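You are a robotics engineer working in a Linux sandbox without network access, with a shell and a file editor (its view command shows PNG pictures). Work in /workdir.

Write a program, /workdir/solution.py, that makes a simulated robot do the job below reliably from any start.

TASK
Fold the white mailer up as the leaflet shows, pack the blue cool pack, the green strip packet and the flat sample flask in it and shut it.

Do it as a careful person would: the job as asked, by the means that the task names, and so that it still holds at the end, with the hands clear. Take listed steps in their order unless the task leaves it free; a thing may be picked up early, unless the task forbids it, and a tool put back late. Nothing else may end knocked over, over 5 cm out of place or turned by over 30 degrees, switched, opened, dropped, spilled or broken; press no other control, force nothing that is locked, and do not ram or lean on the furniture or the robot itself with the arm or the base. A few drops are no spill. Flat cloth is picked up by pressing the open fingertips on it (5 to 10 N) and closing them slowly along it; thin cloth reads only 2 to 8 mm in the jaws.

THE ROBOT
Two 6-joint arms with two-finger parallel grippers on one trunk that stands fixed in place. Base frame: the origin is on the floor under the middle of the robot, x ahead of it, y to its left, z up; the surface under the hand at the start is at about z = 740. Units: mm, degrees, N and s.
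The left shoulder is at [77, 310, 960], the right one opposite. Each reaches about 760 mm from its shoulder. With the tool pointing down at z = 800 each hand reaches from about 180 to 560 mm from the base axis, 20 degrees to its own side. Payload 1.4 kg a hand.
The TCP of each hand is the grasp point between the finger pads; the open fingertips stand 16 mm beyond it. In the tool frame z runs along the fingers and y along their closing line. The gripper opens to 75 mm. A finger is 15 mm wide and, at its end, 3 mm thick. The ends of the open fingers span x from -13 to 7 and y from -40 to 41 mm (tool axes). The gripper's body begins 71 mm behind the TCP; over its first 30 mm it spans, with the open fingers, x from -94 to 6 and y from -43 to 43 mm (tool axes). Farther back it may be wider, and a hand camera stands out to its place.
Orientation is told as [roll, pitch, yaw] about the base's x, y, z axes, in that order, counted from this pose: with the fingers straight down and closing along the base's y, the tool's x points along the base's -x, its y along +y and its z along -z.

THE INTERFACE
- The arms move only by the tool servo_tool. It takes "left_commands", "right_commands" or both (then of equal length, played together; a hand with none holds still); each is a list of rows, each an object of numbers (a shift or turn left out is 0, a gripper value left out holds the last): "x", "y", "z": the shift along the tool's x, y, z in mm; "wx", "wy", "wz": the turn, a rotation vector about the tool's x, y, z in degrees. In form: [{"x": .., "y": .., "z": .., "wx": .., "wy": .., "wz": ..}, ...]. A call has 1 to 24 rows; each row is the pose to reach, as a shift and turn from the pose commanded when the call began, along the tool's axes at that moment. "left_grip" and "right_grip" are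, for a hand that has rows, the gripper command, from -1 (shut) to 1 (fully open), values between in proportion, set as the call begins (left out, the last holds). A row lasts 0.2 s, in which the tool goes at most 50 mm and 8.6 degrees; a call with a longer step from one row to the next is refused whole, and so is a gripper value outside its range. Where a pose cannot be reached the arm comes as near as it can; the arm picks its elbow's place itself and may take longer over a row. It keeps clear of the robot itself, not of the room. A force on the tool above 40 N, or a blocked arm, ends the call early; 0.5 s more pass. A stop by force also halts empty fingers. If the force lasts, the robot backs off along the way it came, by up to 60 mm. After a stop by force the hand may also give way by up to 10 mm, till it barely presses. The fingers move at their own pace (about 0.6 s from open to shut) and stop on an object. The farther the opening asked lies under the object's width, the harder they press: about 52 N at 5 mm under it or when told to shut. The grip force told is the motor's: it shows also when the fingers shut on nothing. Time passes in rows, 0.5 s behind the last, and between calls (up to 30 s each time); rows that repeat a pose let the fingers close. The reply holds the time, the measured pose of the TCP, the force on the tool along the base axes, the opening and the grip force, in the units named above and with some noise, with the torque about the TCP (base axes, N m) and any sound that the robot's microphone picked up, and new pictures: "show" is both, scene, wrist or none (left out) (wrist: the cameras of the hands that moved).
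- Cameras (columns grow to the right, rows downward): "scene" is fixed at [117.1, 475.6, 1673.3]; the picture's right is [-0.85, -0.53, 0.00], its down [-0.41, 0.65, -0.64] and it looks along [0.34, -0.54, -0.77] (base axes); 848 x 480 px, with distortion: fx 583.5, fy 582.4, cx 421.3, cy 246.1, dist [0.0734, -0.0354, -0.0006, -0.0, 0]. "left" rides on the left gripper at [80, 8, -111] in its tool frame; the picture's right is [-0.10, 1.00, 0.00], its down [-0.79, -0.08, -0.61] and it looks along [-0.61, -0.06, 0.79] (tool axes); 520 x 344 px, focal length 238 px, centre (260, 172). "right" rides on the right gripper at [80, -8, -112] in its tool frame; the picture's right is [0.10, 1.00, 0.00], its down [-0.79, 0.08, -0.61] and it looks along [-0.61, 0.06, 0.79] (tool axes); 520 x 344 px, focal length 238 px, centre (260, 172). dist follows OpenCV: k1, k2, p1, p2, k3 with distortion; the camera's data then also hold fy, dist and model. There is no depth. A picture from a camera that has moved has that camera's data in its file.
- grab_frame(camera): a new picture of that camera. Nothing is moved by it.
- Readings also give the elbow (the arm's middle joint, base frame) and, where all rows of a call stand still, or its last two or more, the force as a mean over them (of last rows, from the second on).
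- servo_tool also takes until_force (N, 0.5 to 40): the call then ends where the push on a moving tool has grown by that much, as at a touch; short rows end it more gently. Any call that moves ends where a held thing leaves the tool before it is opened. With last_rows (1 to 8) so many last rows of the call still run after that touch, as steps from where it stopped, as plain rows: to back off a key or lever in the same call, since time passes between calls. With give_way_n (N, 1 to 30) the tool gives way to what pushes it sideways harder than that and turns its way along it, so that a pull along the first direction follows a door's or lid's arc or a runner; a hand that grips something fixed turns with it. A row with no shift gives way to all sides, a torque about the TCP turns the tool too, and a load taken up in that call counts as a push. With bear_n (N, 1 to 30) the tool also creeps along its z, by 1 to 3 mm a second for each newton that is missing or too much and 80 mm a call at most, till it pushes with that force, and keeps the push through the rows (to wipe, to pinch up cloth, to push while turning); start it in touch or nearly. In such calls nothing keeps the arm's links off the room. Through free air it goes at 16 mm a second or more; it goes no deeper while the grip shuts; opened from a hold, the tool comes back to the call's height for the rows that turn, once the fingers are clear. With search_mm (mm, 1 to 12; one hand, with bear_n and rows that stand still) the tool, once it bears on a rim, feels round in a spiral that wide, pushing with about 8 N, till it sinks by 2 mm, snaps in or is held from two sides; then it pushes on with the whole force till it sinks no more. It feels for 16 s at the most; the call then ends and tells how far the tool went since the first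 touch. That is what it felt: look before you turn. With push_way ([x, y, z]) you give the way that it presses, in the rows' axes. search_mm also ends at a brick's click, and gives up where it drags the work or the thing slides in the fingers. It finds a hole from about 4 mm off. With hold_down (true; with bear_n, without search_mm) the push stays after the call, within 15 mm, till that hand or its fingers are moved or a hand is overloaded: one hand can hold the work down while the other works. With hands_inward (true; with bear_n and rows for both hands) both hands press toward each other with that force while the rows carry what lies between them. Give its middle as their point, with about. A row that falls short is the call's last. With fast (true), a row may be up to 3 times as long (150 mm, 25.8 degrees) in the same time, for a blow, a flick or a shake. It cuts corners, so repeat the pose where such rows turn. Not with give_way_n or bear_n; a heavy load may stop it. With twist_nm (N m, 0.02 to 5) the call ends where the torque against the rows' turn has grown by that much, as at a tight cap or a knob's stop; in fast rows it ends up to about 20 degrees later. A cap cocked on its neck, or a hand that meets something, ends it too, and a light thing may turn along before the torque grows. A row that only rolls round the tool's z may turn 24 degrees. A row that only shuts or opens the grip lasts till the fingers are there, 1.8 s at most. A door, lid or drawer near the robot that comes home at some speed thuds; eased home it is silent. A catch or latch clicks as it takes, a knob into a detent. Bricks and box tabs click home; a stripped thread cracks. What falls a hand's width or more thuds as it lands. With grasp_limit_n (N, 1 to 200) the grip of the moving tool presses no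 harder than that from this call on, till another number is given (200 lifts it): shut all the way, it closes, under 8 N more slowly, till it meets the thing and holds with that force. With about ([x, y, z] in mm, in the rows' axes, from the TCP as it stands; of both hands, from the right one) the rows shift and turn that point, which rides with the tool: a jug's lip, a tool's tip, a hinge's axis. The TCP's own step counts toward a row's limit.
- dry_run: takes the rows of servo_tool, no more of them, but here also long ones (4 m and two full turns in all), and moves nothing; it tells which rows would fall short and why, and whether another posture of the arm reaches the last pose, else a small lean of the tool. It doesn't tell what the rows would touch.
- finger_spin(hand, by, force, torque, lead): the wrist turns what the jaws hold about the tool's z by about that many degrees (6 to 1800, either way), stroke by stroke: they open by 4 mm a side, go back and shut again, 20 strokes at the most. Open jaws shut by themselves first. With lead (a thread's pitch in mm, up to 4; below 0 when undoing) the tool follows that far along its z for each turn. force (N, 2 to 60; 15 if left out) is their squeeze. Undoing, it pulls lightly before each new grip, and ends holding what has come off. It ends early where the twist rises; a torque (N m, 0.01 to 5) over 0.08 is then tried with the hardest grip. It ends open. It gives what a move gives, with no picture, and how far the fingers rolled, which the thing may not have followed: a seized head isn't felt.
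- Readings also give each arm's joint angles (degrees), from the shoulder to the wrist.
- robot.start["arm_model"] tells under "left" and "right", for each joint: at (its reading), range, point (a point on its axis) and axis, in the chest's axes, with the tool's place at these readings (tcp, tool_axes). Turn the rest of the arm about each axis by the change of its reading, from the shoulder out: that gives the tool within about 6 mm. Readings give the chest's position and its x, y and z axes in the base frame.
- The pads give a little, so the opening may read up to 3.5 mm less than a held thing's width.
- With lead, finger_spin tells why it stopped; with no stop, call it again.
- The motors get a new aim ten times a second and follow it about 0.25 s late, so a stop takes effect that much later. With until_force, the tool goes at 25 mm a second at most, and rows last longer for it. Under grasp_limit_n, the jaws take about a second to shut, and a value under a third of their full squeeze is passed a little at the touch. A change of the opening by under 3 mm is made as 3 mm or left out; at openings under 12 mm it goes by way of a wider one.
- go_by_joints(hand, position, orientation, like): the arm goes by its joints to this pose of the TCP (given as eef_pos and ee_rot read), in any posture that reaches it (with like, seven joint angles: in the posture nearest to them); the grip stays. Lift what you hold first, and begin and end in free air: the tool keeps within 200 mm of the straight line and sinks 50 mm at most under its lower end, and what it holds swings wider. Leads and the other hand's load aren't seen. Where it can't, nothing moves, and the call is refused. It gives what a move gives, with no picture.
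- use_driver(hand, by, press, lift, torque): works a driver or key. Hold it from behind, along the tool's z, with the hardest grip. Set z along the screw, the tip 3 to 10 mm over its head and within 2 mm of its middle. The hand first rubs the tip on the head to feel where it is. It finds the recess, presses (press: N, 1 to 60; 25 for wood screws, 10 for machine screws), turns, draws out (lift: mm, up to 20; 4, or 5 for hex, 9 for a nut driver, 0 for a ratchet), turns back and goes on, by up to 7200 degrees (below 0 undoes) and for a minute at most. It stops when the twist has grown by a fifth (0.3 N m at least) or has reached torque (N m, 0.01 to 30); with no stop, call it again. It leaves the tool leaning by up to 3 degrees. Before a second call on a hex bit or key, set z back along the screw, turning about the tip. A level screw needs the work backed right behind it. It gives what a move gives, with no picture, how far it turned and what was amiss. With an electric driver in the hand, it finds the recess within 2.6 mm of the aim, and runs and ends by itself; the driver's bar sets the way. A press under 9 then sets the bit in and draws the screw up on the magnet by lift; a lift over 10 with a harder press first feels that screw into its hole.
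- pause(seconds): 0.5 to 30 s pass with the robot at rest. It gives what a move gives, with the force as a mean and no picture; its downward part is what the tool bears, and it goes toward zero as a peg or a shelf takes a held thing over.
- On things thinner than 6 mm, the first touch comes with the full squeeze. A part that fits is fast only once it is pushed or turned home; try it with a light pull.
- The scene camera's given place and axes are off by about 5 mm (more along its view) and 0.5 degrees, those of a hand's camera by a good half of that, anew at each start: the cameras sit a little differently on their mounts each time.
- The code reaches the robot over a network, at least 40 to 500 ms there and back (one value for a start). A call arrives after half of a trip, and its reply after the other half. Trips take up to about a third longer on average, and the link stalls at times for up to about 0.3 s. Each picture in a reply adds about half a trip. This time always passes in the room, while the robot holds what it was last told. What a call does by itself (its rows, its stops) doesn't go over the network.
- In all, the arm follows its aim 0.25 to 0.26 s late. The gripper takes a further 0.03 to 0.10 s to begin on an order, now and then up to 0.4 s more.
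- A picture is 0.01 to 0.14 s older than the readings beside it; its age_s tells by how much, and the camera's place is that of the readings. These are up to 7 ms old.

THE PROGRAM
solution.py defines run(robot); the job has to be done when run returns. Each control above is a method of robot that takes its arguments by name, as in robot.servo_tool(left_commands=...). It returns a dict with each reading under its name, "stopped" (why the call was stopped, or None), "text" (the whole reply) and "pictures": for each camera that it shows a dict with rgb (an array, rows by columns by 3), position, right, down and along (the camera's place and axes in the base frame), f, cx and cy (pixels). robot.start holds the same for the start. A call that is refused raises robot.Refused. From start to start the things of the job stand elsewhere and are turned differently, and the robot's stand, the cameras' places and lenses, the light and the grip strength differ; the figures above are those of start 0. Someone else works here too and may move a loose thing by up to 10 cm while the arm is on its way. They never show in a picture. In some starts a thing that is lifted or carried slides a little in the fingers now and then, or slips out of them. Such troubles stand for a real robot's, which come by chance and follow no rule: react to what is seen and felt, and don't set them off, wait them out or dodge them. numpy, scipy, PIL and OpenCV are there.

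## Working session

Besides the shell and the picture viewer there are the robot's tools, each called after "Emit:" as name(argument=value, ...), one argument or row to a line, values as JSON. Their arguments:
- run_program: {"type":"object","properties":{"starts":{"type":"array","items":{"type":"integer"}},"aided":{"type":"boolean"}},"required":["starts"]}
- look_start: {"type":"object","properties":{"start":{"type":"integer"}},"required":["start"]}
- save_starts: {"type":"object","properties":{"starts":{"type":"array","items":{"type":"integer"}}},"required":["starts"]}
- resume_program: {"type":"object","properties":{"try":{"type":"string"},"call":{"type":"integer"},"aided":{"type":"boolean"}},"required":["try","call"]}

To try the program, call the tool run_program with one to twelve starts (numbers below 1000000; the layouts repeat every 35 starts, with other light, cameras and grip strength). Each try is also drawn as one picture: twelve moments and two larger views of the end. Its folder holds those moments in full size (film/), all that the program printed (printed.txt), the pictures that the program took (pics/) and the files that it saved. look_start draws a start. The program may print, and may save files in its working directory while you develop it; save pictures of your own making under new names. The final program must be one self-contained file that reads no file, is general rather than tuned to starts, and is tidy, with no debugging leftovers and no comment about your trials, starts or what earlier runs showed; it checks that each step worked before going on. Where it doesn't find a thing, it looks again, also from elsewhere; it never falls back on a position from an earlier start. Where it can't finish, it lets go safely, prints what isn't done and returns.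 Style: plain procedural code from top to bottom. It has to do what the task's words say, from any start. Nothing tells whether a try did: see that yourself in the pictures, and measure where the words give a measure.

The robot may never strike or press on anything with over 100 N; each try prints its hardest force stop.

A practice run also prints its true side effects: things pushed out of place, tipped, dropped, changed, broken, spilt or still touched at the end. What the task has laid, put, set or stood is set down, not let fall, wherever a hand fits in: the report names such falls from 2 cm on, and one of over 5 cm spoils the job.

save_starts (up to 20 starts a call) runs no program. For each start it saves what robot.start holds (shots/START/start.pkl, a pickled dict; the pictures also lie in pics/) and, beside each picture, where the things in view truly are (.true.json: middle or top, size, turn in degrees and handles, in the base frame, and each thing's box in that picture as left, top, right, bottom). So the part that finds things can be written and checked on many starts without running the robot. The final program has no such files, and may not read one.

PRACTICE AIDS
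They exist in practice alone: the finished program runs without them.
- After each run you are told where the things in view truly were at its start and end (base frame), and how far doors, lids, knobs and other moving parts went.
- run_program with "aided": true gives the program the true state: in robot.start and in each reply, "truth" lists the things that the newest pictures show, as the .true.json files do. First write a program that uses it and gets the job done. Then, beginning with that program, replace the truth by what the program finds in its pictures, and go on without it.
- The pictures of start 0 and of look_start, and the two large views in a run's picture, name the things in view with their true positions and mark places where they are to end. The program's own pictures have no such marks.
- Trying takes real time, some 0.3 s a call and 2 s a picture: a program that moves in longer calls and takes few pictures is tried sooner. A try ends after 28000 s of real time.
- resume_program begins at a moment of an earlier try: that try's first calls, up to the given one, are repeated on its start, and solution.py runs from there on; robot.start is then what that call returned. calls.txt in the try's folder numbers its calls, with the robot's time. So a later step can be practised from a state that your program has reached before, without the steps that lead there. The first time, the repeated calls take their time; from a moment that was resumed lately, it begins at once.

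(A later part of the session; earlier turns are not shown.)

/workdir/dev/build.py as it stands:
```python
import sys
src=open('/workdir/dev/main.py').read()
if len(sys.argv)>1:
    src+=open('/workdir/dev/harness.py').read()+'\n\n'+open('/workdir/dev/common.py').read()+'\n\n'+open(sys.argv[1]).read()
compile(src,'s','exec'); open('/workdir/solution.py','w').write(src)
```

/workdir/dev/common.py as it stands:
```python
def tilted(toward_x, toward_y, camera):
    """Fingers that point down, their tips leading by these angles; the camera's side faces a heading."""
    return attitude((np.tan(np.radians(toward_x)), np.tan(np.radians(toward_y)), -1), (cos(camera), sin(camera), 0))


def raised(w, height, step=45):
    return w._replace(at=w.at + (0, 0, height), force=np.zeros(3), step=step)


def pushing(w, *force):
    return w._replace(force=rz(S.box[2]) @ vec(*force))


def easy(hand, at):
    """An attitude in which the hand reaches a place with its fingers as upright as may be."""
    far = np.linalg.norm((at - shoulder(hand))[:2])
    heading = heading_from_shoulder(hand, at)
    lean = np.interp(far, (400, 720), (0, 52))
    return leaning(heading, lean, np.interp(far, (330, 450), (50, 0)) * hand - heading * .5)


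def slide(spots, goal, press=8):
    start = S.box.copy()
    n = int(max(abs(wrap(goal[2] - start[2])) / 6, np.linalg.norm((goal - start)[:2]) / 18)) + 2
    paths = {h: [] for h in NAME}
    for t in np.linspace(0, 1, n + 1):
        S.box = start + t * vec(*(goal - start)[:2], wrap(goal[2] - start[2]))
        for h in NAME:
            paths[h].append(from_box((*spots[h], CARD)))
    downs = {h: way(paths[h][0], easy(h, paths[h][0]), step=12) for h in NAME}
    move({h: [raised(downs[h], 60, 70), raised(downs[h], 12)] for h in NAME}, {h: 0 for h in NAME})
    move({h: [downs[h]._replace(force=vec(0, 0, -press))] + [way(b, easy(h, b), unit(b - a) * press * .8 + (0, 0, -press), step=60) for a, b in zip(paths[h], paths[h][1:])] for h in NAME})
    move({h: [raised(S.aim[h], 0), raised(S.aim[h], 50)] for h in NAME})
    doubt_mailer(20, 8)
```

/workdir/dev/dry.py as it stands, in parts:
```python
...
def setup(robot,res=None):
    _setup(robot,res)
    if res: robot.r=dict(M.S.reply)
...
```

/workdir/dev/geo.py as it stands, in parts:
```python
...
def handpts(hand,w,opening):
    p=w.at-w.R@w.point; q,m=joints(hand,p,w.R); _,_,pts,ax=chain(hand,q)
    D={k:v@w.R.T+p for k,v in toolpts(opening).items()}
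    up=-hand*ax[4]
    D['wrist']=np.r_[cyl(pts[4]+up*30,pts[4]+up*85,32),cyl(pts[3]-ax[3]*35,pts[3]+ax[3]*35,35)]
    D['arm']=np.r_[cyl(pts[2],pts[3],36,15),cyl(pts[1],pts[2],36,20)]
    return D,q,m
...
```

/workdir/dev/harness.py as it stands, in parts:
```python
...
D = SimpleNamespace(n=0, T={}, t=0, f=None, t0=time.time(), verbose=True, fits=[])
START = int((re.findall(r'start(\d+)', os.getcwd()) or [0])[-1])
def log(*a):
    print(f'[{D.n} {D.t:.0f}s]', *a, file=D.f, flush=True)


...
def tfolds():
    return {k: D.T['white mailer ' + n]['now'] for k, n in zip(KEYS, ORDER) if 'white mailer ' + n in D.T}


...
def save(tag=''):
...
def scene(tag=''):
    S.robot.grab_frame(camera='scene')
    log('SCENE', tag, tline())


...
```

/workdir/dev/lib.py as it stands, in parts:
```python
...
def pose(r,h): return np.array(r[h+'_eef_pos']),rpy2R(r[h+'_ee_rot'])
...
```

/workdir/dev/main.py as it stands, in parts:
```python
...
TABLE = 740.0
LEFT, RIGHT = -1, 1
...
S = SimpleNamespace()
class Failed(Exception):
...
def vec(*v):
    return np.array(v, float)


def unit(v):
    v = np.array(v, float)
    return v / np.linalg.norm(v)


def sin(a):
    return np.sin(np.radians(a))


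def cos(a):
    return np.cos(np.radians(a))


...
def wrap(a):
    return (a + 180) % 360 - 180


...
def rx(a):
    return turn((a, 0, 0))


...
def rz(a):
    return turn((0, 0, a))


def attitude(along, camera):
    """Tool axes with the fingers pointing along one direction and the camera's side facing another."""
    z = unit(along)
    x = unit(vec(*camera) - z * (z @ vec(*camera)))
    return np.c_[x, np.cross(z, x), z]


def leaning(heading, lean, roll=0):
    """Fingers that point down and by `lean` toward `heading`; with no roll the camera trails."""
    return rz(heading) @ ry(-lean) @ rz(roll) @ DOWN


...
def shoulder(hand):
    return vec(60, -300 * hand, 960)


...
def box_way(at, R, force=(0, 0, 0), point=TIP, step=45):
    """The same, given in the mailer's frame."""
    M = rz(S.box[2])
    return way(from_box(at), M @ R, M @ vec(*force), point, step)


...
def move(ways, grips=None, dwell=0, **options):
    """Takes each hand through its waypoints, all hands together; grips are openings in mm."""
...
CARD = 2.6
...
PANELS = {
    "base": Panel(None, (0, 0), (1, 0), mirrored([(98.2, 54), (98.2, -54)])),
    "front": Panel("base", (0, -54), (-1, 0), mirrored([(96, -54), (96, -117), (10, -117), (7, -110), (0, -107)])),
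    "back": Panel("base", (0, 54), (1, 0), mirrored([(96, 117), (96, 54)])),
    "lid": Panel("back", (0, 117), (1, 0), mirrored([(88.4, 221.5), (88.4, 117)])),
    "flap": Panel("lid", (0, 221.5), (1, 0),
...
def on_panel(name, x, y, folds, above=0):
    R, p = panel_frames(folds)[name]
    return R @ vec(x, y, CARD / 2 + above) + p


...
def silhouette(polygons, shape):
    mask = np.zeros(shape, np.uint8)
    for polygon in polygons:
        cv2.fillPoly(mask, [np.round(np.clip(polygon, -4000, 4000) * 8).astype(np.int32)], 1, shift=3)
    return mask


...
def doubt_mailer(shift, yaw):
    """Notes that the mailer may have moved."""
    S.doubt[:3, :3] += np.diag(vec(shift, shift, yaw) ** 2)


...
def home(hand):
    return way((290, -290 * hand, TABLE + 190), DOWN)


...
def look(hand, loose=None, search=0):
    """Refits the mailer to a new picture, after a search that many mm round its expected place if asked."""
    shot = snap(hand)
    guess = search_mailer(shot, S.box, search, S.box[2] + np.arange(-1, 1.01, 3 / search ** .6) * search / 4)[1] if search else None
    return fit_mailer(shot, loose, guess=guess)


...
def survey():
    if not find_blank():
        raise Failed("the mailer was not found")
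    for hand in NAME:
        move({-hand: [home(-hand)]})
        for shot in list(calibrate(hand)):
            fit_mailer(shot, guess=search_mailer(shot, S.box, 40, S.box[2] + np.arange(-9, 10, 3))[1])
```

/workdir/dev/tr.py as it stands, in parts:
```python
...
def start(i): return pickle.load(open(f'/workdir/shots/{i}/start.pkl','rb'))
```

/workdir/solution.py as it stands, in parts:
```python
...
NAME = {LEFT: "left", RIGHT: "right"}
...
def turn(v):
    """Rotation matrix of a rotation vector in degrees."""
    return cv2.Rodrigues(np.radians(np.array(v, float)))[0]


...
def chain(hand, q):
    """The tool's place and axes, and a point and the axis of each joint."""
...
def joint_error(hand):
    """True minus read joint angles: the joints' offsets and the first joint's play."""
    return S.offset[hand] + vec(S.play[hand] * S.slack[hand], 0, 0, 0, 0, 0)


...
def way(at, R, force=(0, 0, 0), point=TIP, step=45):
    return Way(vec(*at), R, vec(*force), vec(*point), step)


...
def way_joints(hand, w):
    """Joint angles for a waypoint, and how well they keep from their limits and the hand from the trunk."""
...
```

Emit:
resume_program(
  try="015_start27",
  call=33,
  aided=true,
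)

```text
start 27: the program ran to its end; ended at 48 s after 11 calls; force stops 0; side effects: kit box is still touched; picture: runs/016_start27/film.png
truly, at the start (base frame, mm): white mailer middle [361.0, 37.0, 741.0], turned -91.0 degrees; blue cool pack middle [421.0, 439.0, 748.0], turned 39.0 degrees; white mailer inside top [365.0, 37.0, 743.0], turned -91.0 degrees; green strip packet middle [592.0, 240.0, 748.0], turned -155.0 degrees; flat sample flask middle [461.0, -242.0, 750.0], turned 96.0 degrees; white mailer left inner wall middle [364.0, 236.0, 741.0], turned to 0.0 degrees (shut 90.0, open 0.0); white mailer right outer wall middle [359.0, -93.0, 741.0], turned to -0.0 degrees (shut 90.0, open 0.0); white mailer right front ear middle [275.0, -80.0, 741.0], turned to -0.0 degrees (shut 90.0, open 0.0); white mailer right wall top middle [359.0, -128.0, 741.0], turned to 0.0 degrees (shut 90.0, open 0.0); white mailer left wall top middle [363.0, 202.0, 741.0], turned to 0.0 degrees (shut 90.0, open 0.0); white mailer right inner wall middle [358.0, -162.0, 741.0], turned to 0.0 degrees (shut 90.0, open 0.0); white mailer left outer wall middle [363.0, 167.0, 741.0], turned to -0.0 degrees (shut 90.0, open 0.0); white mailer right back ear middle [443.0, -83.0, 741.0], turned to 0.0 degrees (shut 90.0, open 0.0); white mailer front wall middle [276.0, 38.0, 741.0], turned to 0.0 degrees (shut 90.0, open 0.0); white mailer left front ear middle [278.0, 157.0, 741.0], turned to -0.0 degrees (shut 90.0, open 0.0); white mailer left back ear middle [447.0, 155.0, 741.0], turned to 0.0 degrees (shut 90.0, open 0.0)
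truly, at the end (base frame, mm): white mailer middle [418.0, 2.0, 741.0], turned -47.0 degrees; blue cool pack middle [421.0, 439.0, 748.0], turned 39.0 degrees; white mailer inside top [420.0, 5.0, 743.0], turned -47.0 degrees; green strip packet middle [579.0, 264.0, 748.0], turned 179.0 degrees; flat sample flask middle [489.0, -249.0, 750.0], turned 61.0 degrees; white mailer front wall middle [356.0, -57.0, 742.0], turned to 0.0 degrees (shut 90.0, open 0.0); white mailer back wall middle [480.0, 61.0, 743.0], turned to 3.2 degrees (shut 90.0, open 0.0); white mailer left outer wall middle [328.0, 96.0, 742.0], turned to 0.0 degrees (shut 90.0, open 0.0); white mailer left front ear middle [275.0, 30.0, 742.0], turned to 0.0 degrees (shut 90.0, open 0.0); white mailer left back ear middle [397.0, 146.0, 743.0], turned to 0.0 degrees (shut 90.0, open 0.0); white mailer left wall top middle [304.0, 122.0, 742.0], turned to -0.0 degrees (shut 90.0, open 0.0); white mailer left lid wing middle [465.0, 198.0, 747.0], turned to -0.4 degrees (shut 90.0, open 0.0); white mailer right outer wall middle [507.0, -93.0, 742.0], turned to 0.0 degrees (shut 90.0, open 0.0); white mailer left inner wall middle [281.0, 147.0, 742.0], turned to 0.0 degrees (shut 90.0, open 0.0); white mailer lid middle [541.0, 118.0, 747.0], turned to -0.5 degrees (shut 90.0, open 0.0); white mailer right front ear middle [438.0, -142.0, 742.0], turned to 0.0 degrees (shut 90.0, open 0.0)
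truly, parts that move: white mailer left inner wall turns from 90 (shut) to 0 (open) degrees: 0 at the start, 0 to 0.1 on the way, 0 at the end; white mailer right outer wall turns from 90 (shut) to 0 (open) degrees: -0 at the start, -0 to -0 on the way, 0 at the end; white mailer right front ear turns from 90 (shut) to 0 (open) degrees: -0 at the start, -0 to -0 on the way, 0 at the end; white mailer right wall top turns from 90 (shut) to 0 (open) degrees: 0 at the start, 0 to 0.1 on the way, -0 at the end; white mailer left wall top turns from 90 (shut) to 0 (open) degrees: 0 at the start, 0 to 0 on the way, -0 at the end; white mailer right inner wall turns from 90 (shut) to 0 (open) degrees: 0 at the start, 0 to 0 on the way, 0 at the end; white mailer left outer wall turns from 90 (shut) to 0 (open) degrees: -0 at the start, -0 to -0 on the way, 0 at the end; white mailer right back ear turns from 90 (shut) to 0 (open) degrees: 0 at the start, 0 to 0 on the way, 0 at the end
```

```bash
cd /workdir/runs; cat $(ls -d 0* | tail -1)/log.txt
```

```text
[33 37s] pad
[34 38s] L aim[-115  200   16] tip[-116  198   11] F[3 2 0] w30 | box 418 2 -47 
[35 39s] L aim[-115  200    2] tip[-115  198   -1] F[1 0 7] w30 | box 418 2 -47 
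[36 40s] L aim[-111  189    1] tip[-110  183    0] F[-1  6  2] w30 | box 418 2 -47 
[37 41s] L aim[-111  187   27] tip[-110  181   24] F[-2  6  0] w31 | box 418 2 -47 B=6 Lid=4 lW=4
[38 42s] L aim[-111  183   42] tip[-110  178   39] F[-2  7 -1] w31 | box 418 2 -47 B=9 Lid=8 lW=6
[39 43s] L aim[-111  178   57] tip[-110  173   54] F[-1  8  0] w31 | box 418 2 -47 B=12 Lid=11 lW=9
[40 44s] L aim[-111  172   71] tip[-110  168   66] F[-1  7  1] w31 | box 418 2 -47 B=16 Lid=13 lW=11
[41 45s] L aim[-111  154   97] tip[-106  115   87] F[3 1 0] w30 | box 418 2 -47 B=3
[42 45s] SCENE  box 418 2 -47 B=3
[43 48s] L aim[-125  235  110] tip[-125  233  112] F[-1 -2  0] w30 | box 418 2 -47 B=3
[44 48s] SCENE  box 418 2 -47 B=3
[44 48s] SAVE lifted real 60s box 418 2 -47 B=3
```

```bash
cd /workdir/dev; cat > x2.py <<'EOF'
def run(robot):
    setup(robot, ('015_start27', 33))
    opening = 30
    hold = box_way((-35, 5, CARD), tilted(0, 10, -90), step=12)
    A = leaning(-70, 6, 90)
    pad = vec(0, opening / 2 * np.sign(A[1, 1]), 16)
    lift = lambda t, n, p, drop=2: box_way(on_panel('back', -112, 203, {'back': t}) - (0, 0, drop), A, rx(t) @ vec(.33 * n, -n, p), pad, step=12)
    land = box_way((-116, 216, 0), A, point=pad, step=12)
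    N = 12
    move({LEFT: [raised(S.aim[LEFT], 12), raised(land, 14)]}, {LEFT: opening})
    move({LEFT: [pushing(land, 0, 0, -3)]})
    move({LEFT: [lift(0, N, -2)], RIGHT: [pushing(hold, -2, 5, -20)]})
    for ts in ((1, 3, 6, 10), (13, 16), (19, 22), (25, 28)):
        move({LEFT: [lift(t, N, min(1.9, .3 * t)) for t in ts]})
    move({LEFT: [lift(t, n, 0) for t, n in ((20, 9), (10, 4), (6, 0))] + [raised(box_way((-120, 225, 0), A, point=pad), 25)], RIGHT: [pushing(hold, 0, 0, -17)]})
    scene()
    save('lifted1')
    A = leaning(-70, 22, 90)
    land = box_way((-118, 222, 0), A, point=pad, step=12)
    move({LEFT: [raised(land, 15), pushing(land, 0, 0, -1.5), lift(0, 4, -1)]})
    for ts in ((2, 6, 10, 15), (20, 25, 30, 35), (40, 45, 50, 55)):
        move({LEFT: [lift(t, 3, min(2, .3 * t), 4) for t in ts]})
    scene()
    move({LEFT: [lift(t, 0, 0, 4) for t in (45, 35, 22)] + [box_way((-125, 230, 70), A, point=pad)]})
    scene()
    save('lifted2')
    hold = box_way((200, 0, CARD), tilted(0, 28, -100), step=12)
    A = tilted(20, 0, 180)
    sweep = lambda t, r=190: box_way(on_panel('back', np.interp(t, (40, 90), (-50, 0)), 54 + r, {'back': t}, -4), A, rx(t) @ vec(0, 0, 1.5), step=25)
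    move({RIGHT: [raised(S.aim[RIGHT], 40), raised(hold, 40, 70), raised(hold, 12), pushing(hold, 0, 0, -17)],
          LEFT: [box_way((-130, 280, 75), A), box_way((-50, 280, 75), A)]}, {RIGHT: 0, LEFT: 0})
    for ts in ((25, 35, 45, 60), (70, 80, 90, 100, 110), (120, 130, 140, 150), (165,)):
        move({LEFT: [sweep(t) for t in ts]})
    scene()
    move({LEFT: [sweep(t)._replace(step=45) for t in (145, 130, 115, 100)] + [sweep(85, 215), sweep(80, 250)]})
    scene()
    save('swept')
EOF
python build.py x2.py; python dry.py
```

```text
sim time 38.89999999999999 calls 57
```

Emit:
resume_program(
  try="015_start27",
  call=33,
  aided=true,
)

```text
start 27: the program ran to its end; ended at 71 s after 24 calls; force stops 1, the hardest at 40 N; side effects: kit box right inner is still touched; picture: runs/017_start27/film.png
truly, at the start (base frame, mm): white mailer middle [361.0, 37.0, 741.0], turned -91.0 degrees; blue cool pack middle [421.0, 439.0, 748.0], turned 39.0 degrees; white mailer inside top [365.0, 37.0, 743.0], turned -91.0 degrees; green strip packet middle [592.0, 240.0, 748.0], turned -155.0 degrees; flat sample flask middle [461.0, -242.0, 750.0], turned 96.0 degrees; white mailer left inner wall middle [364.0, 236.0, 741.0], turned to 0.0 degrees (shut 90.0, open 0.0); white mailer right outer wall middle [359.0, -93.0, 741.0], turned to -0.0 degrees (shut 90.0, open 0.0); white mailer right front ear middle [275.0, -80.0, 741.0], turned to -0.0 degrees (shut 90.0, open 0.0); white mailer right wall top middle [359.0, -128.0, 741.0], turned to 0.0 degrees (shut 90.0, open 0.0); white mailer left wall top middle [363.0, 202.0, 741.0], turned to 0.0 degrees (shut 90.0, open 0.0); white mailer right inner wall middle [358.0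, -162.0, 741.0], turned to 0.0 degrees (shut 90.0, open 0.0); white mailer left outer wall middle [363.0, 167.0, 741.0], turned to -0.0 degrees (shut 90.0, open 0.0); white mailer right back ear middle [443.0, -83.0, 741.0], turned to 0.0 degrees (shut 90.0, open 0.0); white mailer front wall middle [276.0, 38.0, 741.0], turned to 0.0 degrees (shut 90.0, open 0.0); white mailer left front ear middle [278.0, 157.0, 741.0], turned to -0.0 degrees (shut 90.0, open 0.0); white mailer left back ear middle [447.0, 155.0, 741.0], turned to 0.0 degrees (shut 90.0, open 0.0)
truly, at the end (base frame, mm): white mailer middle [401.0, -35.0, 742.0], turned -45.0 degrees; blue cool pack middle [421.0, 439.0, 748.0], turned 39.0 degrees; white mailer inside top [404.0, -32.0, 743.0], turned -45.0 degrees; green strip packet middle [579.0, 264.0, 748.0], turned 179.0 degrees; flat sample flask middle [480.0, -260.0, 750.0], turned 64.0 degrees; white mailer right inner wall middle [541.0, -177.0, 741.0], turned to 0.2 degrees (shut 90.0, open 0.0); white mailer right wall top middle [517.0, -153.0, 741.0], turned to -0.2 degrees (shut 90.0, open 0.0); white mailer right outer wall middle [493.0, -128.0, 742.0], turned to -0.1 degrees (shut 90.0, open 0.0); white mailer right back ear middle [545.0, -61.0, 742.0], turned to 0.1 degrees (shut 90.0, open 0.0); white mailer right front ear middle [425.0, -179.0, 742.0], turned to 0.1 degrees (shut 90.0, open 0.0); white mailer right lid wing middle [600.0, 5.0, 742.0], turned to 0.0 degrees (shut 90.0, open 0.0); white mailer back wall middle [462.0, 25.0, 742.0], turned to 0.1 degrees (shut 90.0, open 0.0); white mailer front wall middle [341.0, -95.0, 742.0], turned to 0.2 degrees (shut 90.0, open 0.0); white mailer lid middle [522.0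, 84.0, 742.0], turned to -0.1 degrees (shut 90.0, open 0.0); white mailer left lid wing middle [445.0, 162.0, 742.0], turned to -0.0 degrees (shut 90.0, open 0.0); white mailer left back ear middle [378.0, 108.0, 742.0], turned to 0.3 degrees (shut 90.0, open 0.0)
truly, parts that move: white mailer left inner wall turns from 90 (shut) to 0 (open) degrees: 0 at the start, -0.1 to 0 on the way, -0.1 at the end; white mailer right outer wall turns from 90 (shut) to 0 (open) degrees: -0 at the start, -0.1 to -0 on the way, -0.1 at the end; white mailer right front ear turns from 90 (shut) to 0 (open) degrees: -0 at the start, -0 to 0.1 on the way, 0.1 at the end; white mailer right wall top turns from 90 (shut) to 0 (open) degrees: 0 at the start, -0.2 to 0 on the way, -0.2 at the end; white mailer left wall top turns from 90 (shut) to 0 (open) degrees: 0 at the start, -0.2 to 0 on the way, -0.2 at the end; white mailer right inner wall turns from 90 (shut) to 0 (open) degrees: 0 at the start, 0 to 0.2 on the way, 0.2 at the end; white mailer left outer wall turns from 90 (shut) to 0 (open) degrees: -0 at the start, -0 to 0.1 on the way, 0.1 at the end; white mailer right back ear turns from 90 (shut) to 0 (open) degrees: 0 at the start, 0 to 0.1 on the way, 0.1 at the end
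```

```bash
cd /workdir/runs; cat $(ls -d 0* | tail -1)/log.txt
```

```text
[34 38s] L aim[-111  202   16] tip[-116  197    8] F[0 0 0] w30 | box 418 2 -47 
[35 39s] L aim[-111  202    2] tip[-110  200   -1] F[2 1 7] w30 | box 418 2 -47 
[36 40s] L aim[-107  189    1] tip[-103  181    0] F[-4 12  1] w31 R aim[-35   5   3] tip[-36  -1   3] F[ 2 -4 25] w75 | box 418 2 -47 
[37 41s] L aim[-107  187   27] tip[-103  181    0] F[-2 13  0] w31 | box 418 2 -47  left hand out of reach, approached as far as the arm can: row 1 (row 1: the arm would meet
[38 42s] L aim[-107  183   42] tip[-103  181    0] F[-3 13  0] w31 | box 418 2 -47  left hand out of reach, approached as far as the arm can: row 1 (row 1: the arm would meet
[39 43s] L aim[-107  178   57] tip[-103  181    0] F[-3 12  1] w31 | box 418 2 -47  left hand out of reach, approached as far as the arm can: row 1 (row 1: the arm would meet
[40 44s] L aim[-107  172   71] tip[-103  181    0] F[-3 13  0] w31 | box 418 2 -47  left hand out of reach, approached as far as the arm can: row 1 (row 1: the arm would meet
[41 44s] L aim[-115  211   27] tip[-101  178    0] F[-3 15  1] w31 R aim[-35   5   3] tip[-35  -1   3] F[ 1 -1 25] w75 | box 418 2 -47  left hand out of reach, approached as far as the arm can: row 1 (row 1: the arm would meet
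[42 44s] SCENE  box 418 2 -47 
[42 44s] SAVE lifted1 real 25s box 418 2 -47 
[43 47s] L aim[-107  190    5] tip[-98 151   6] F[0 0 0] w30 | box 401 -35 -45  STOP stopped in row 7 (right hand): the force on the tool passed its limit at 40 N (t
[44 49s] L aim[-107  185   41] tip[-104  165   44] F[1 1 0] w30 | box 401 -35 -45 
[45 52s] L aim[-107  163   88] tip[-105  141   89] F[2 2 0] w30 | box 401 -35 -45 
[46 54s] L aim[-107  126  125] tip[-107  108  122] F[2 2 0] w30 | box 401 -35 -45 
[47 54s] SCENE  box 401 -35 -45 
[48 56s] L aim[-120  217   76] tip[-118  220   77] F[-3 -3  1] w30 | box 401 -35 -45 
[49 56s] SCENE  box 401 -35 -45 
[49 56s] SAVE lifted2 real 63s box 401 -35 -45 
[50 60s] L aim[-50 280  75] tip[-50 283  77] F[-2 -2 -1] w0 R aim[200   0   3] tip[199 -22   0] F[ 1 -2 25] w0 | box 401 -35 -45 
[51 62s] L aim[-30 152 164] tip[-30 146 164] F[ 0 -2 -1] w0 | box 401 -35 -45 
[52 65s] L aim[  0  -7 181] tip[ -2 -13 177] F[2 1 0] w0 | box 401 -35 -45 
[53 67s] L aim[   0 -109  100] tip[  -2 -111  100] F[1 1 0] w0 | box 401 -35 -45 
[54 68s] L aim[   0 -128   54] tip[  -1 -128   55] F[-1  0  1] w0 | box 401 -35 -45 
[55 68s] SCENE  box 401 -35 -45 
[56 71s] L aim[-10 101 247] tip[-11  94 249] F[-2 -1 -1] w0 | box 401 -35 -45 
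[57 71s] SCENE  box 401 -35 -45 
[57 71s] SAVE swept real 99s box 401 -35 -45 
```

```bash
cd /workdir/dev; cat > dry.py <<'EOF'
# runs solution.py against a fake robot that follows commands exactly (no pictures): catches slips in the code, limits and arm-arm meetings
import sys,os,pickle,numpy as np
os.makedirs('/tmp/dry_start27',exist_ok=True); os.chdir('/tmp/dry_start27'); sys.path.insert(0,'/workdir'); sys.path.insert(0,'/workdir/dev')
import solution as M, geo
from scipy.spatial.transform import Rotation as Ro
from scipy.spatial import cKDTree
class Fake:
    Refused=RuntimeError
    def __init__(s):
        s.start=pickle.load(open('/workdir/shots/27/start.pkl','rb')); s.r=dict(s.start); s.r['text']=''; s.r['stopped']=None; s.t=0; s.cmd=None
    def servo_tool(s,**k):
        rows=len(k.get('left_commands') or k['right_commands']); worst={}; gap=(999,)
        for i in range(rows):
            now={}
            for h,n in M.NAME.items():
                p,R=s.cmd[h]
                if n+'_commands' in k:
                    r=k[n+'_commands'][i]; p,R=p+R@[r['x'],r['y'],r['z']],R@M.turn([r['wx'],r['wy'],r['wz']])
                    q,m=M.way_joints(h,M.way(p,R,point=(0,0,0)))
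                    if m<worst.get(n,(6,))[0]: worst[n]=(round(m),i+1,q.round())
                now[h]=p,R
            C={h:geo.handpts(h,geo.way(*now[h],point=(0,0,0)),s.r[M.NAME[h]+'_width'])[0] for h in now}
            if np.linalg.norm(now[1][0]-now[-1][0])<420:
                T=cKDTree(np.concatenate([v[::3] for v in C[1].values()]))
                gap=min([gap]+[(round(T.query(v[::3],distance_upper_bound=60)[0].min().clip(0,999)),i+1,kk) for kk,v in C[-1].items()])
        s.cmd=now; s.r=dict(s.r)
        if worst or gap[0]<25: print('call',M.D.n+1,worst,'gap',gap)
        for h,n in M.NAME.items():
            if n+'_commands' in k:
                w=M.S.aim[h]; p,R=M.chain(h,M.way_joints(h,w)[0]-M.joint_error(h))[:2]
                s.r[n+'_eef_pos']=p; s.r[n+'_ee_rot']=Ro.from_matrix(R@M.DOWN).as_euler('xyz',degrees=True)
                if n+'_grip' in k: s.r[n+'_width']=(k[n+'_grip']+1)*37.5
        s.t+=rows*.2+.7; s.r['t']=s.t; s.r['text']=''; s.r['stopped']=None; return s.r
    def grab_frame(s,camera): return {'pictures':s.start['pictures']}
    def pause(s,seconds): return s.r
M.look=lambda *a,**k: 200
M.fit_mailer=lambda *a,**k: 200
_setup=M.setup
def setup(robot,res=None):
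    _setup(robot,res)
    if res: robot.r=dict(M.S.reply)
    robot.cmd=dict(M.S.command)
M.setup=setup; M.DRY=True
if __name__=='__main__':
    f=Fake(); M.run(f); print('sim time',f.t,'calls',M.D.n)
EOF
echo "DRY = False" >> harness.py; python build.py x2.py; python dry.py
python - <<'EOF'
x=open('/workdir/dev/x2.py').read()
x=x.replace("hold = box_way((-35, 5, CARD), tilted(0, 10, -90), step=12)","hold = box_way((-35, -20, CARD), tilted(0, 18, -150), step=12)\n    move({RIGHT: [raised(S.aim[RIGHT], 30), raised(hold, 15), pushing(hold, 0, 0, -17)]}, {RIGHT: 0})")
open('/workdir/dev/x2.py','w').write(x)
EOF
python build.py x2.py; python dry.py
```

```text
call 36 {} gap (11, 5, 'body')
call 37 {} gap (4, 4, 'body')
call 38 {} gap (2, 1, 'f-')
call 39 {} gap (3, 1, 'body')
call 40 {} gap (1, 1, 'f-')
call 41 {} gap (8, 1, 'body')
sim time 38.89999999999999 calls 57
sim time 42.199999999999996 calls 58
```

Emit:
resume_program(
  try="015_start27",
  call=33,
  aided=true,
)

```text
start 27: the program ran to its end; ended at 77 s after 25 calls; force stops 0; side effects: kit box right inner is still touched; picture: runs/018_start27/film.png
truly, at the start (base frame, mm): white mailer middle [361.0, 37.0, 741.0], turned -91.0 degrees; blue cool pack middle [421.0, 439.0, 748.0], turned 39.0 degrees; white mailer inside top [365.0, 37.0, 743.0], turned -91.0 degrees; green strip packet middle [592.0, 240.0, 748.0], turned -155.0 degrees; flat sample flask middle [461.0, -242.0, 750.0], turned 96.0 degrees; white mailer left inner wall middle [364.0, 236.0, 741.0], turned to 0.0 degrees (shut 90.0, open 0.0); white mailer right outer wall middle [359.0, -93.0, 741.0], turned to -0.0 degrees (shut 90.0, open 0.0); white mailer right front ear middle [275.0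, -80.0, 741.0], turned to -0.0 degrees (shut 90.0, open 0.0); white mailer right wall top middle [359.0, -128.0, 741.0], turned to 0.0 degrees (shut 90.0, open 0.0); white mailer left wall top middle [363.0, 202.0, 741.0], turned to 0.0 degrees (shut 90.0, open 0.0); white mailer right inner wall middle [358.0, -162.0, 741.0], turned to 0.0 degrees (shut 90.0, open 0.0); white mailer left outer wall middle [363.0, 167.0, 741.0], turned to -0.0 degrees (shut 90.0, open 0.0); white mailer right back ear middle [443.0, -83.0, 741.0], turned to 0.0 degrees (shut 90.0, open 0.0); white mailer front wall middle [276.0, 38.0, 741.0], turned to 0.0 degrees (shut 90.0, open 0.0); white mailer left front ear middle [278.0, 157.0, 741.0], turned to -0.0 degrees (shut 90.0, open 0.0); white mailer left back ear middle [447.0, 155.0, 741.0], turned to 0.0 degrees (shut 90.0, open 0.0)
truly, at the end (base frame, mm): white mailer middle [417.0, 2.0, 742.0], turned -47.0 degrees; blue cool pack middle [421.0, 439.0, 748.0], turned 39.0 degrees; white mailer inside top [419.0, 4.0, 743.0], turned -47.0 degrees; green strip packet middle [579.0, 264.0, 748.0], turned 179.0 degrees; flat sample flask middle [489.0, -249.0, 750.0], turned 61.0 degrees; white mailer right inner wall middle [553.0, -143.0, 741.0], turned to 0.2 degrees (shut 90.0, open 0.0); white mailer right wall top middle [530.0, -118.0, 741.0], turned to -0.1 degrees (shut 90.0, open 0.0); white mailer right outer wall middle [506.0, -93.0, 742.0], turned to -0.2 degrees (shut 90.0, open 0.0); white mailer right front ear middle [437.0, -142.0, 742.0], turned to 0.0 degrees (shut 90.0, open 0.0); white mailer right back ear middle [559.0, -27.0, 746.0], turned to 0.0 degrees (shut 90.0, open 0.0); white mailer right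 lid wing middle [614.0, 37.0, 763.0], turned to 0.0 degrees (shut 90.0, open 0.0); white mailer front wall middle [355.0, -57.0, 742.0], turned to 0.1 degrees (shut 90.0, open 0.0); white mailer back wall middle [479.0, 60.0, 746.0], turned to 7.5 degrees (shut 90.0, open 0.0); white mailer lid middle [538.0, 117.0, 763.0], turned to 6.6 degrees (shut 90.0, open 0.0); white mailer left lid wing middle [462.0, 195.0, 770.0], turned to 19.2 degrees (shut 90.0, open 0.0); white mailer tuck flap middle [595.0, 170.0, 781.0], turned to -1.1 degrees (shut 90.0, open 0.0)
truly, parts that move: white mailer left inner wall turns from 90 (shut) to 0 (open) degrees: 0 at the start, 0 to 0 on the way, 0 at the end; white mailer right outer wall turns from 90 (shut) to 0 (open) degrees: -0 at the start, -0.2 to 0.1 on the way, -0.2 at the end; white mailer right front ear turns from 90 (shut) to 0 (open) degrees: -0 at the start, -0 to -0 on the way, 0 at the end; white mailer right wall top turns from 90 (shut) to 0 (open) degrees: 0 at the start, -0.1 to 0 on the way, -0.1 at the end; white mailer left wall top turns from 90 (shut) to 0 (open) degrees: 0 at the start, 0 to 0 on the way, -0 at the end; white mailer right inner wall turns from 90 (shut) to 0 (open) degrees: 0 at the start, 0 to 0.2 on the way, 0.2 at the end; white mailer left outer wall turns from 90 (shut) to 0 (open) degrees: -0 at the start, -0 to 0.1 on the way, 0.1 at the end; white mailer right back ear turns from 90 (shut) to 0 (open) degrees: 0 at the start, 0 to 0 on the way, 0 at the end
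```

```bash
cd /workdir/runs; cat $(ls -d 0* | tail -1)/log.txt
```

```text
[34 40s] R aim[-35 -20   3] tip[-34 -36   0] F[ 1 -2 24] w0 | box 417 2 -47 
[35 41s] L aim[-111  202   16] tip[-117  198    8] F[-2  0  1] w30 | box 417 2 -47 
[36 42s] L aim[-111  202    2] tip[-111  201   -1] F[0 2 7] w30 | box 417 2 -47 
[37 44s] L aim[-107  189    1] tip[-103  182    0] F[-2 14  3] w31 R aim[-35 -20   3] tip[-35 -33   1] F[ 3 -8 28] w0 | box 417 2 -47 
[38 45s] L aim[-107  187   27] tip[-103  180   23] F[-4 12  0] w31 | box 417 2 -47 B=4 Lid=6 lW=4
[39 46s] L aim[-107  183   42] tip[-103  177   38] F[-3 12  2] w31 | box 417 2 -47 B=7 Lid=10 lW=6
[40 47s] L aim[-107  178   57] tip[-103  172   52] F[-3 13  2] w31 | box 417 2 -47 B=10 Lid=14 lW=9
[41 48s] L aim[-107  172   71] tip[-92 110  67] F[ 2  0 -1] w30 | box 417 2 -47 Lid=6
[42 51s] L aim[-115  211   27] tip[-115  210   29] F[-2 -2  0] w30 R aim[-35 -20   3] tip[-35 -35   1] F[ 1 -3 24] w0 | box 417 2 -47 Lid=6
[43 51s] SCENE  box 417 2 -47 Lid=6
[43 51s] SAVE lifted1 real 43s box 417 2 -47 Lid=6
[44 53s] L aim[-107  190    5] tip[-107  184    5] F[0 7 4] w30 | box 417 2 -47 Lid=6
[45 54s] L aim[-107  185   41] tip[-107  177   41] F[0 4 0] w30 | box 417 2 -47 B=6 Lid=17 lW=6
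[46 57s] L aim[-107  163   88] tip[-107  157   81] F[ 1  5 -1] w30 | box 417 2 -47 B=18 Lid=22 Tk=-6 lW=14
[47 59s] L aim[-107  126  125] tip[-108  124  118] F[-1  5  0] w30 | box 417 2 -47 B=30 Lid=24 Tk=-3 lW=46
[48 59s] SCENE  box 417 2 -47 B=30 Lid=24 Tk=-3 lW=46
[49 62s] L aim[-120  217   76] tip[-123  216   77] F[-1 -2  0] w30 | box 417 2 -47 B=6 Lid=6 lW=19
[50 62s] SCENE  box 417 2 -47 B=6 Lid=6 lW=19
[50 62s] SAVE lifted2 real 78s box 417 2 -47 B=6 Lid=6 lW=19
[51 65s] L aim[-50 280  75] tip[-49 278  78] F[-2 -1  0] w0 R aim[200   0   3] tip[197 -14   1] F[ 0 -4 25] w0 | box 417 2 -47 B=8 Lid=7 lW=19
[52 68s] L aim[-30 152 164] tip[-32 144 161] F[-1  0 -1] w0 | box 417 2 -47 B=8 Lid=7 lW=19
[53 70s] L aim[  0  -7 181] tip[ -4 -17 177] F[3 0 0] w0 | box 417 2 -47 B=8 Lid=7 lW=19
[54 72s] L aim[   0 -109  100] tip[  -4 -113   97] F[0 1 1] w0 | box 417 2 -47 B=8 Lid=7 lW=19
[55 74s] L aim[   0 -128   54] tip[  -5 -130   51] F[0 0 1] w0 | box 417 2 -47 B=8 Lid=7 lW=19
[56 74s] SCENE  box 417 2 -47 B=8 Lid=7 lW=19
[57 77s] L aim[-10 101 247] tip[-11  91 246] F[-1 -1 -1] w0 | box 417 2 -47 B=8 Lid=7 lW=19
[58 77s] SCENE  box 417 2 -47 B=8 Lid=7 lW=19
[58 77s] SAVE swept real 120s box 417 2 -47 B=8 Lid=7 lW=19
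```

```bash
cd /workdir/dev; python - <<'EOF'
c=open('common.py').read()
c=c[:c.index('def slide')]+'''def poses_between(start, goal, n):
    return [start + t * vec(*(goal - start)[:2], wrap(goal[2] - start[2])) for t in np.linspace(0, 1, n + 1)]


def press_spots(names, poses):
    """For each hand the best place on the named flat panels to drag the mailer through these poses by."""
    flat = silhouette([(PANELS[name].outline + 300) / 4 for name in names], (150, 150))
    spots = np.argwhere(cv2.erode(cv2.dilate(flat, np.ones((3, 3))), np.ones((9, 9))))[:, ::-1] * 4.0 - 300
    paths = np.array([spots @ rz(pose[2])[:2, :2].T + pose[:2] for pose in poses])
    chosen = {}
    for hand in NAME:
        far = np.linalg.norm(paths - shoulder(hand)[:2], axis=2).max(0)
        aside = (-hand * (paths[..., 1] - np.array(poses)[:, 1:2])).min(0)
        fit = (paths[..., 0].min(0) > max(S.edge + 20, 255)) & (far < 610)
        chosen[hand] = np.argmax(np.where(fit, np.minimum(aside, 130 + aside / 10) - np.maximum(far - 480, 0) / 4, -1e6))
        if not fit.any():
            return None
    apart = paths[:, chosen[LEFT], 1] - paths[:, chosen[RIGHT], 1]
    return {hand: paths[:, chosen[hand]] for hand in NAME} if apart.min() > 175 else None


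def slide_to(goal, names, press=8):
    """Drags and turns the mailer to a pose, in strokes of two fingertips pressed on its flat panels."""
    for _ in range(8):
        spin = wrap(goal[2] - S.box[2])
        if abs(spin) < 5 and np.linalg.norm((goal - S.box)[:2]) < 15:
            return
        for most in (100, 80, 65, 50, 35, 20, 0):
            end = vec(goal[0], goal[1], S.box[2] + np.clip(spin * 1.12, -most, most))
            poses = poses_between(S.box, end, int(max(abs(end[2] - S.box[2]) / 7, np.linalg.norm((end - S.box)[:2]) / 22)) + 2)
            paths = press_spots(names, poses)
            if paths:
                break
        else:
            raise Failed("the mailer lies out of reach")
        ways = {}
        for hand, path in paths.items():
            path = np.c_[path, np.full(len(path), TABLE + CARD)]
            down = way(path[0], easy(hand, path[0]), (0, 0, -press), step=20)
            ways[hand] = [raised(down, 60, 70), raised(down, 12), down] + [
                way(b, easy(hand, b), unit(b - a) * press * .75 + (0, 0, -press), step=60) for a, b in zip(path, path[1:])]
        move({hand: ways[hand][:2] for hand in NAME}, {hand: 0 for hand in NAME})
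        move({hand: ways[hand][2:] for hand in NAME})
        move({hand: [raised(S.aim[hand], 0), raised(S.aim[hand], 70)] for hand in NAME})
        S.box = end
        doubt_mailer(20, 8)
        for hand in NAME:
            look(hand, search=50)
'''
open('common.py','w').write(c)
EOF
cat > x2.py <<'EOF'
def run(robot):
    setup(robot)
    D.verbose = False
    survey()
    S.edge = 230
    move({h: [home(h)] for h in NAME})
    slide_to(vec(415, 5, -42), list(PANELS))
    if DRY: S.box = vec(415, 5, -42)
    save('slid')
    D.verbose = True
    kind, N, step = [('edge', 7, 22), ('pad', 7, 22), ('edge', 9, 35), ('back', 7, 35)][START // 35 % 4]
    log(kind, N, step)
    hold = box_way((-35, -20, CARD), tilted(0, 18, -150), step=12)
    opening = 20 * (kind == 'pad')
    A = leaning(-70, 6, 180 if kind == 'edge' else 90) if kind != 'edge' else attitude(leaning(-75, 6)[:, 2], (cos(-75), sin(-75), 0))
    pad = vec(7, 0, 16) if kind == 'edge' else vec(0, opening / 2 * np.sign(A[1, 1]), 16)
    lift = lambda t, n, p, drop=2: box_way(on_panel('back', -114, 203, {'back': t}) - (0, 0, drop), A, rx(t) @ vec(.3 * n, -n, p), pad, step=50)
    land = box_way((-118, 216, 0), A, point=pad, step=12)
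    move({RIGHT: [raised(hold, 60, 70), raised(hold, 12)], LEFT: [raised(land, 60, 70), raised(land, 12)]}, {RIGHT: 0, LEFT: opening})
    move({RIGHT: [pushing(hold, 0, 0, -17)], LEFT: [pushing(land, 0, 0, -3)]})
    move({LEFT: [lift(0, N, -2)._replace(step=20)]})
    move({LEFT: [lift(t, N, min(1.9, .3 * t)) for t in np.linspace(0, 40, int(105 / step) + 2)[1:]]})
    move({LEFT: [lift(t, N * .7, 1.9) for t in (48, 56)]})
    scene()
    move({LEFT: [lift(t, n, 0) for t, n in ((45, 2), (32, 0), (18, 0))] + [box_way((-130, 235, 70), A, point=pad)]})
    scene()
    save('lifted1')
    if not DRY and tfolds()['back'] < 10: return
    hold = box_way((200, 0, CARD), tilted(0, 28, -100), step=12)
    A = tilted(20, 0, 180)
    sweep = lambda t, r=190: box_way(on_panel('back', np.interp(t, (40, 90), (-50, 0)), 54 + r, {'back': t}, -4), A, rx(t) @ vec(0, 0, 1.5), step=25)
    move({RIGHT: [raised(S.aim[RIGHT], 40), raised(hold, 40, 70), raised(hold, 12), pushing(hold, 0, 0, -17)],
          LEFT: [box_way((-150, 285, 50), A), box_way((-50, 285, 45), A)]}, {RIGHT: 0, LEFT: 0})
    for ts in ((15, 25, 35, 45, 60), (70, 80, 90, 100, 110), (120, 130, 140, 150), (165,)):
        move({LEFT: [sweep(t) for t in ts]})
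    scene()
    move({LEFT: [sweep(t)._replace(step=45) for t in (145, 130, 115, 100)] + [sweep(85, 215), sweep(80, 250)]})
    scene()
    save('swept')
EOF
python build.py x2.py; python dry.py
```

```text
call 6 {'left': (5, 5, array([ 42.,  -0., 141.,   4.,  91.,   1.]))} gap (999,)
sim time 57.50000000000001 calls 41
```

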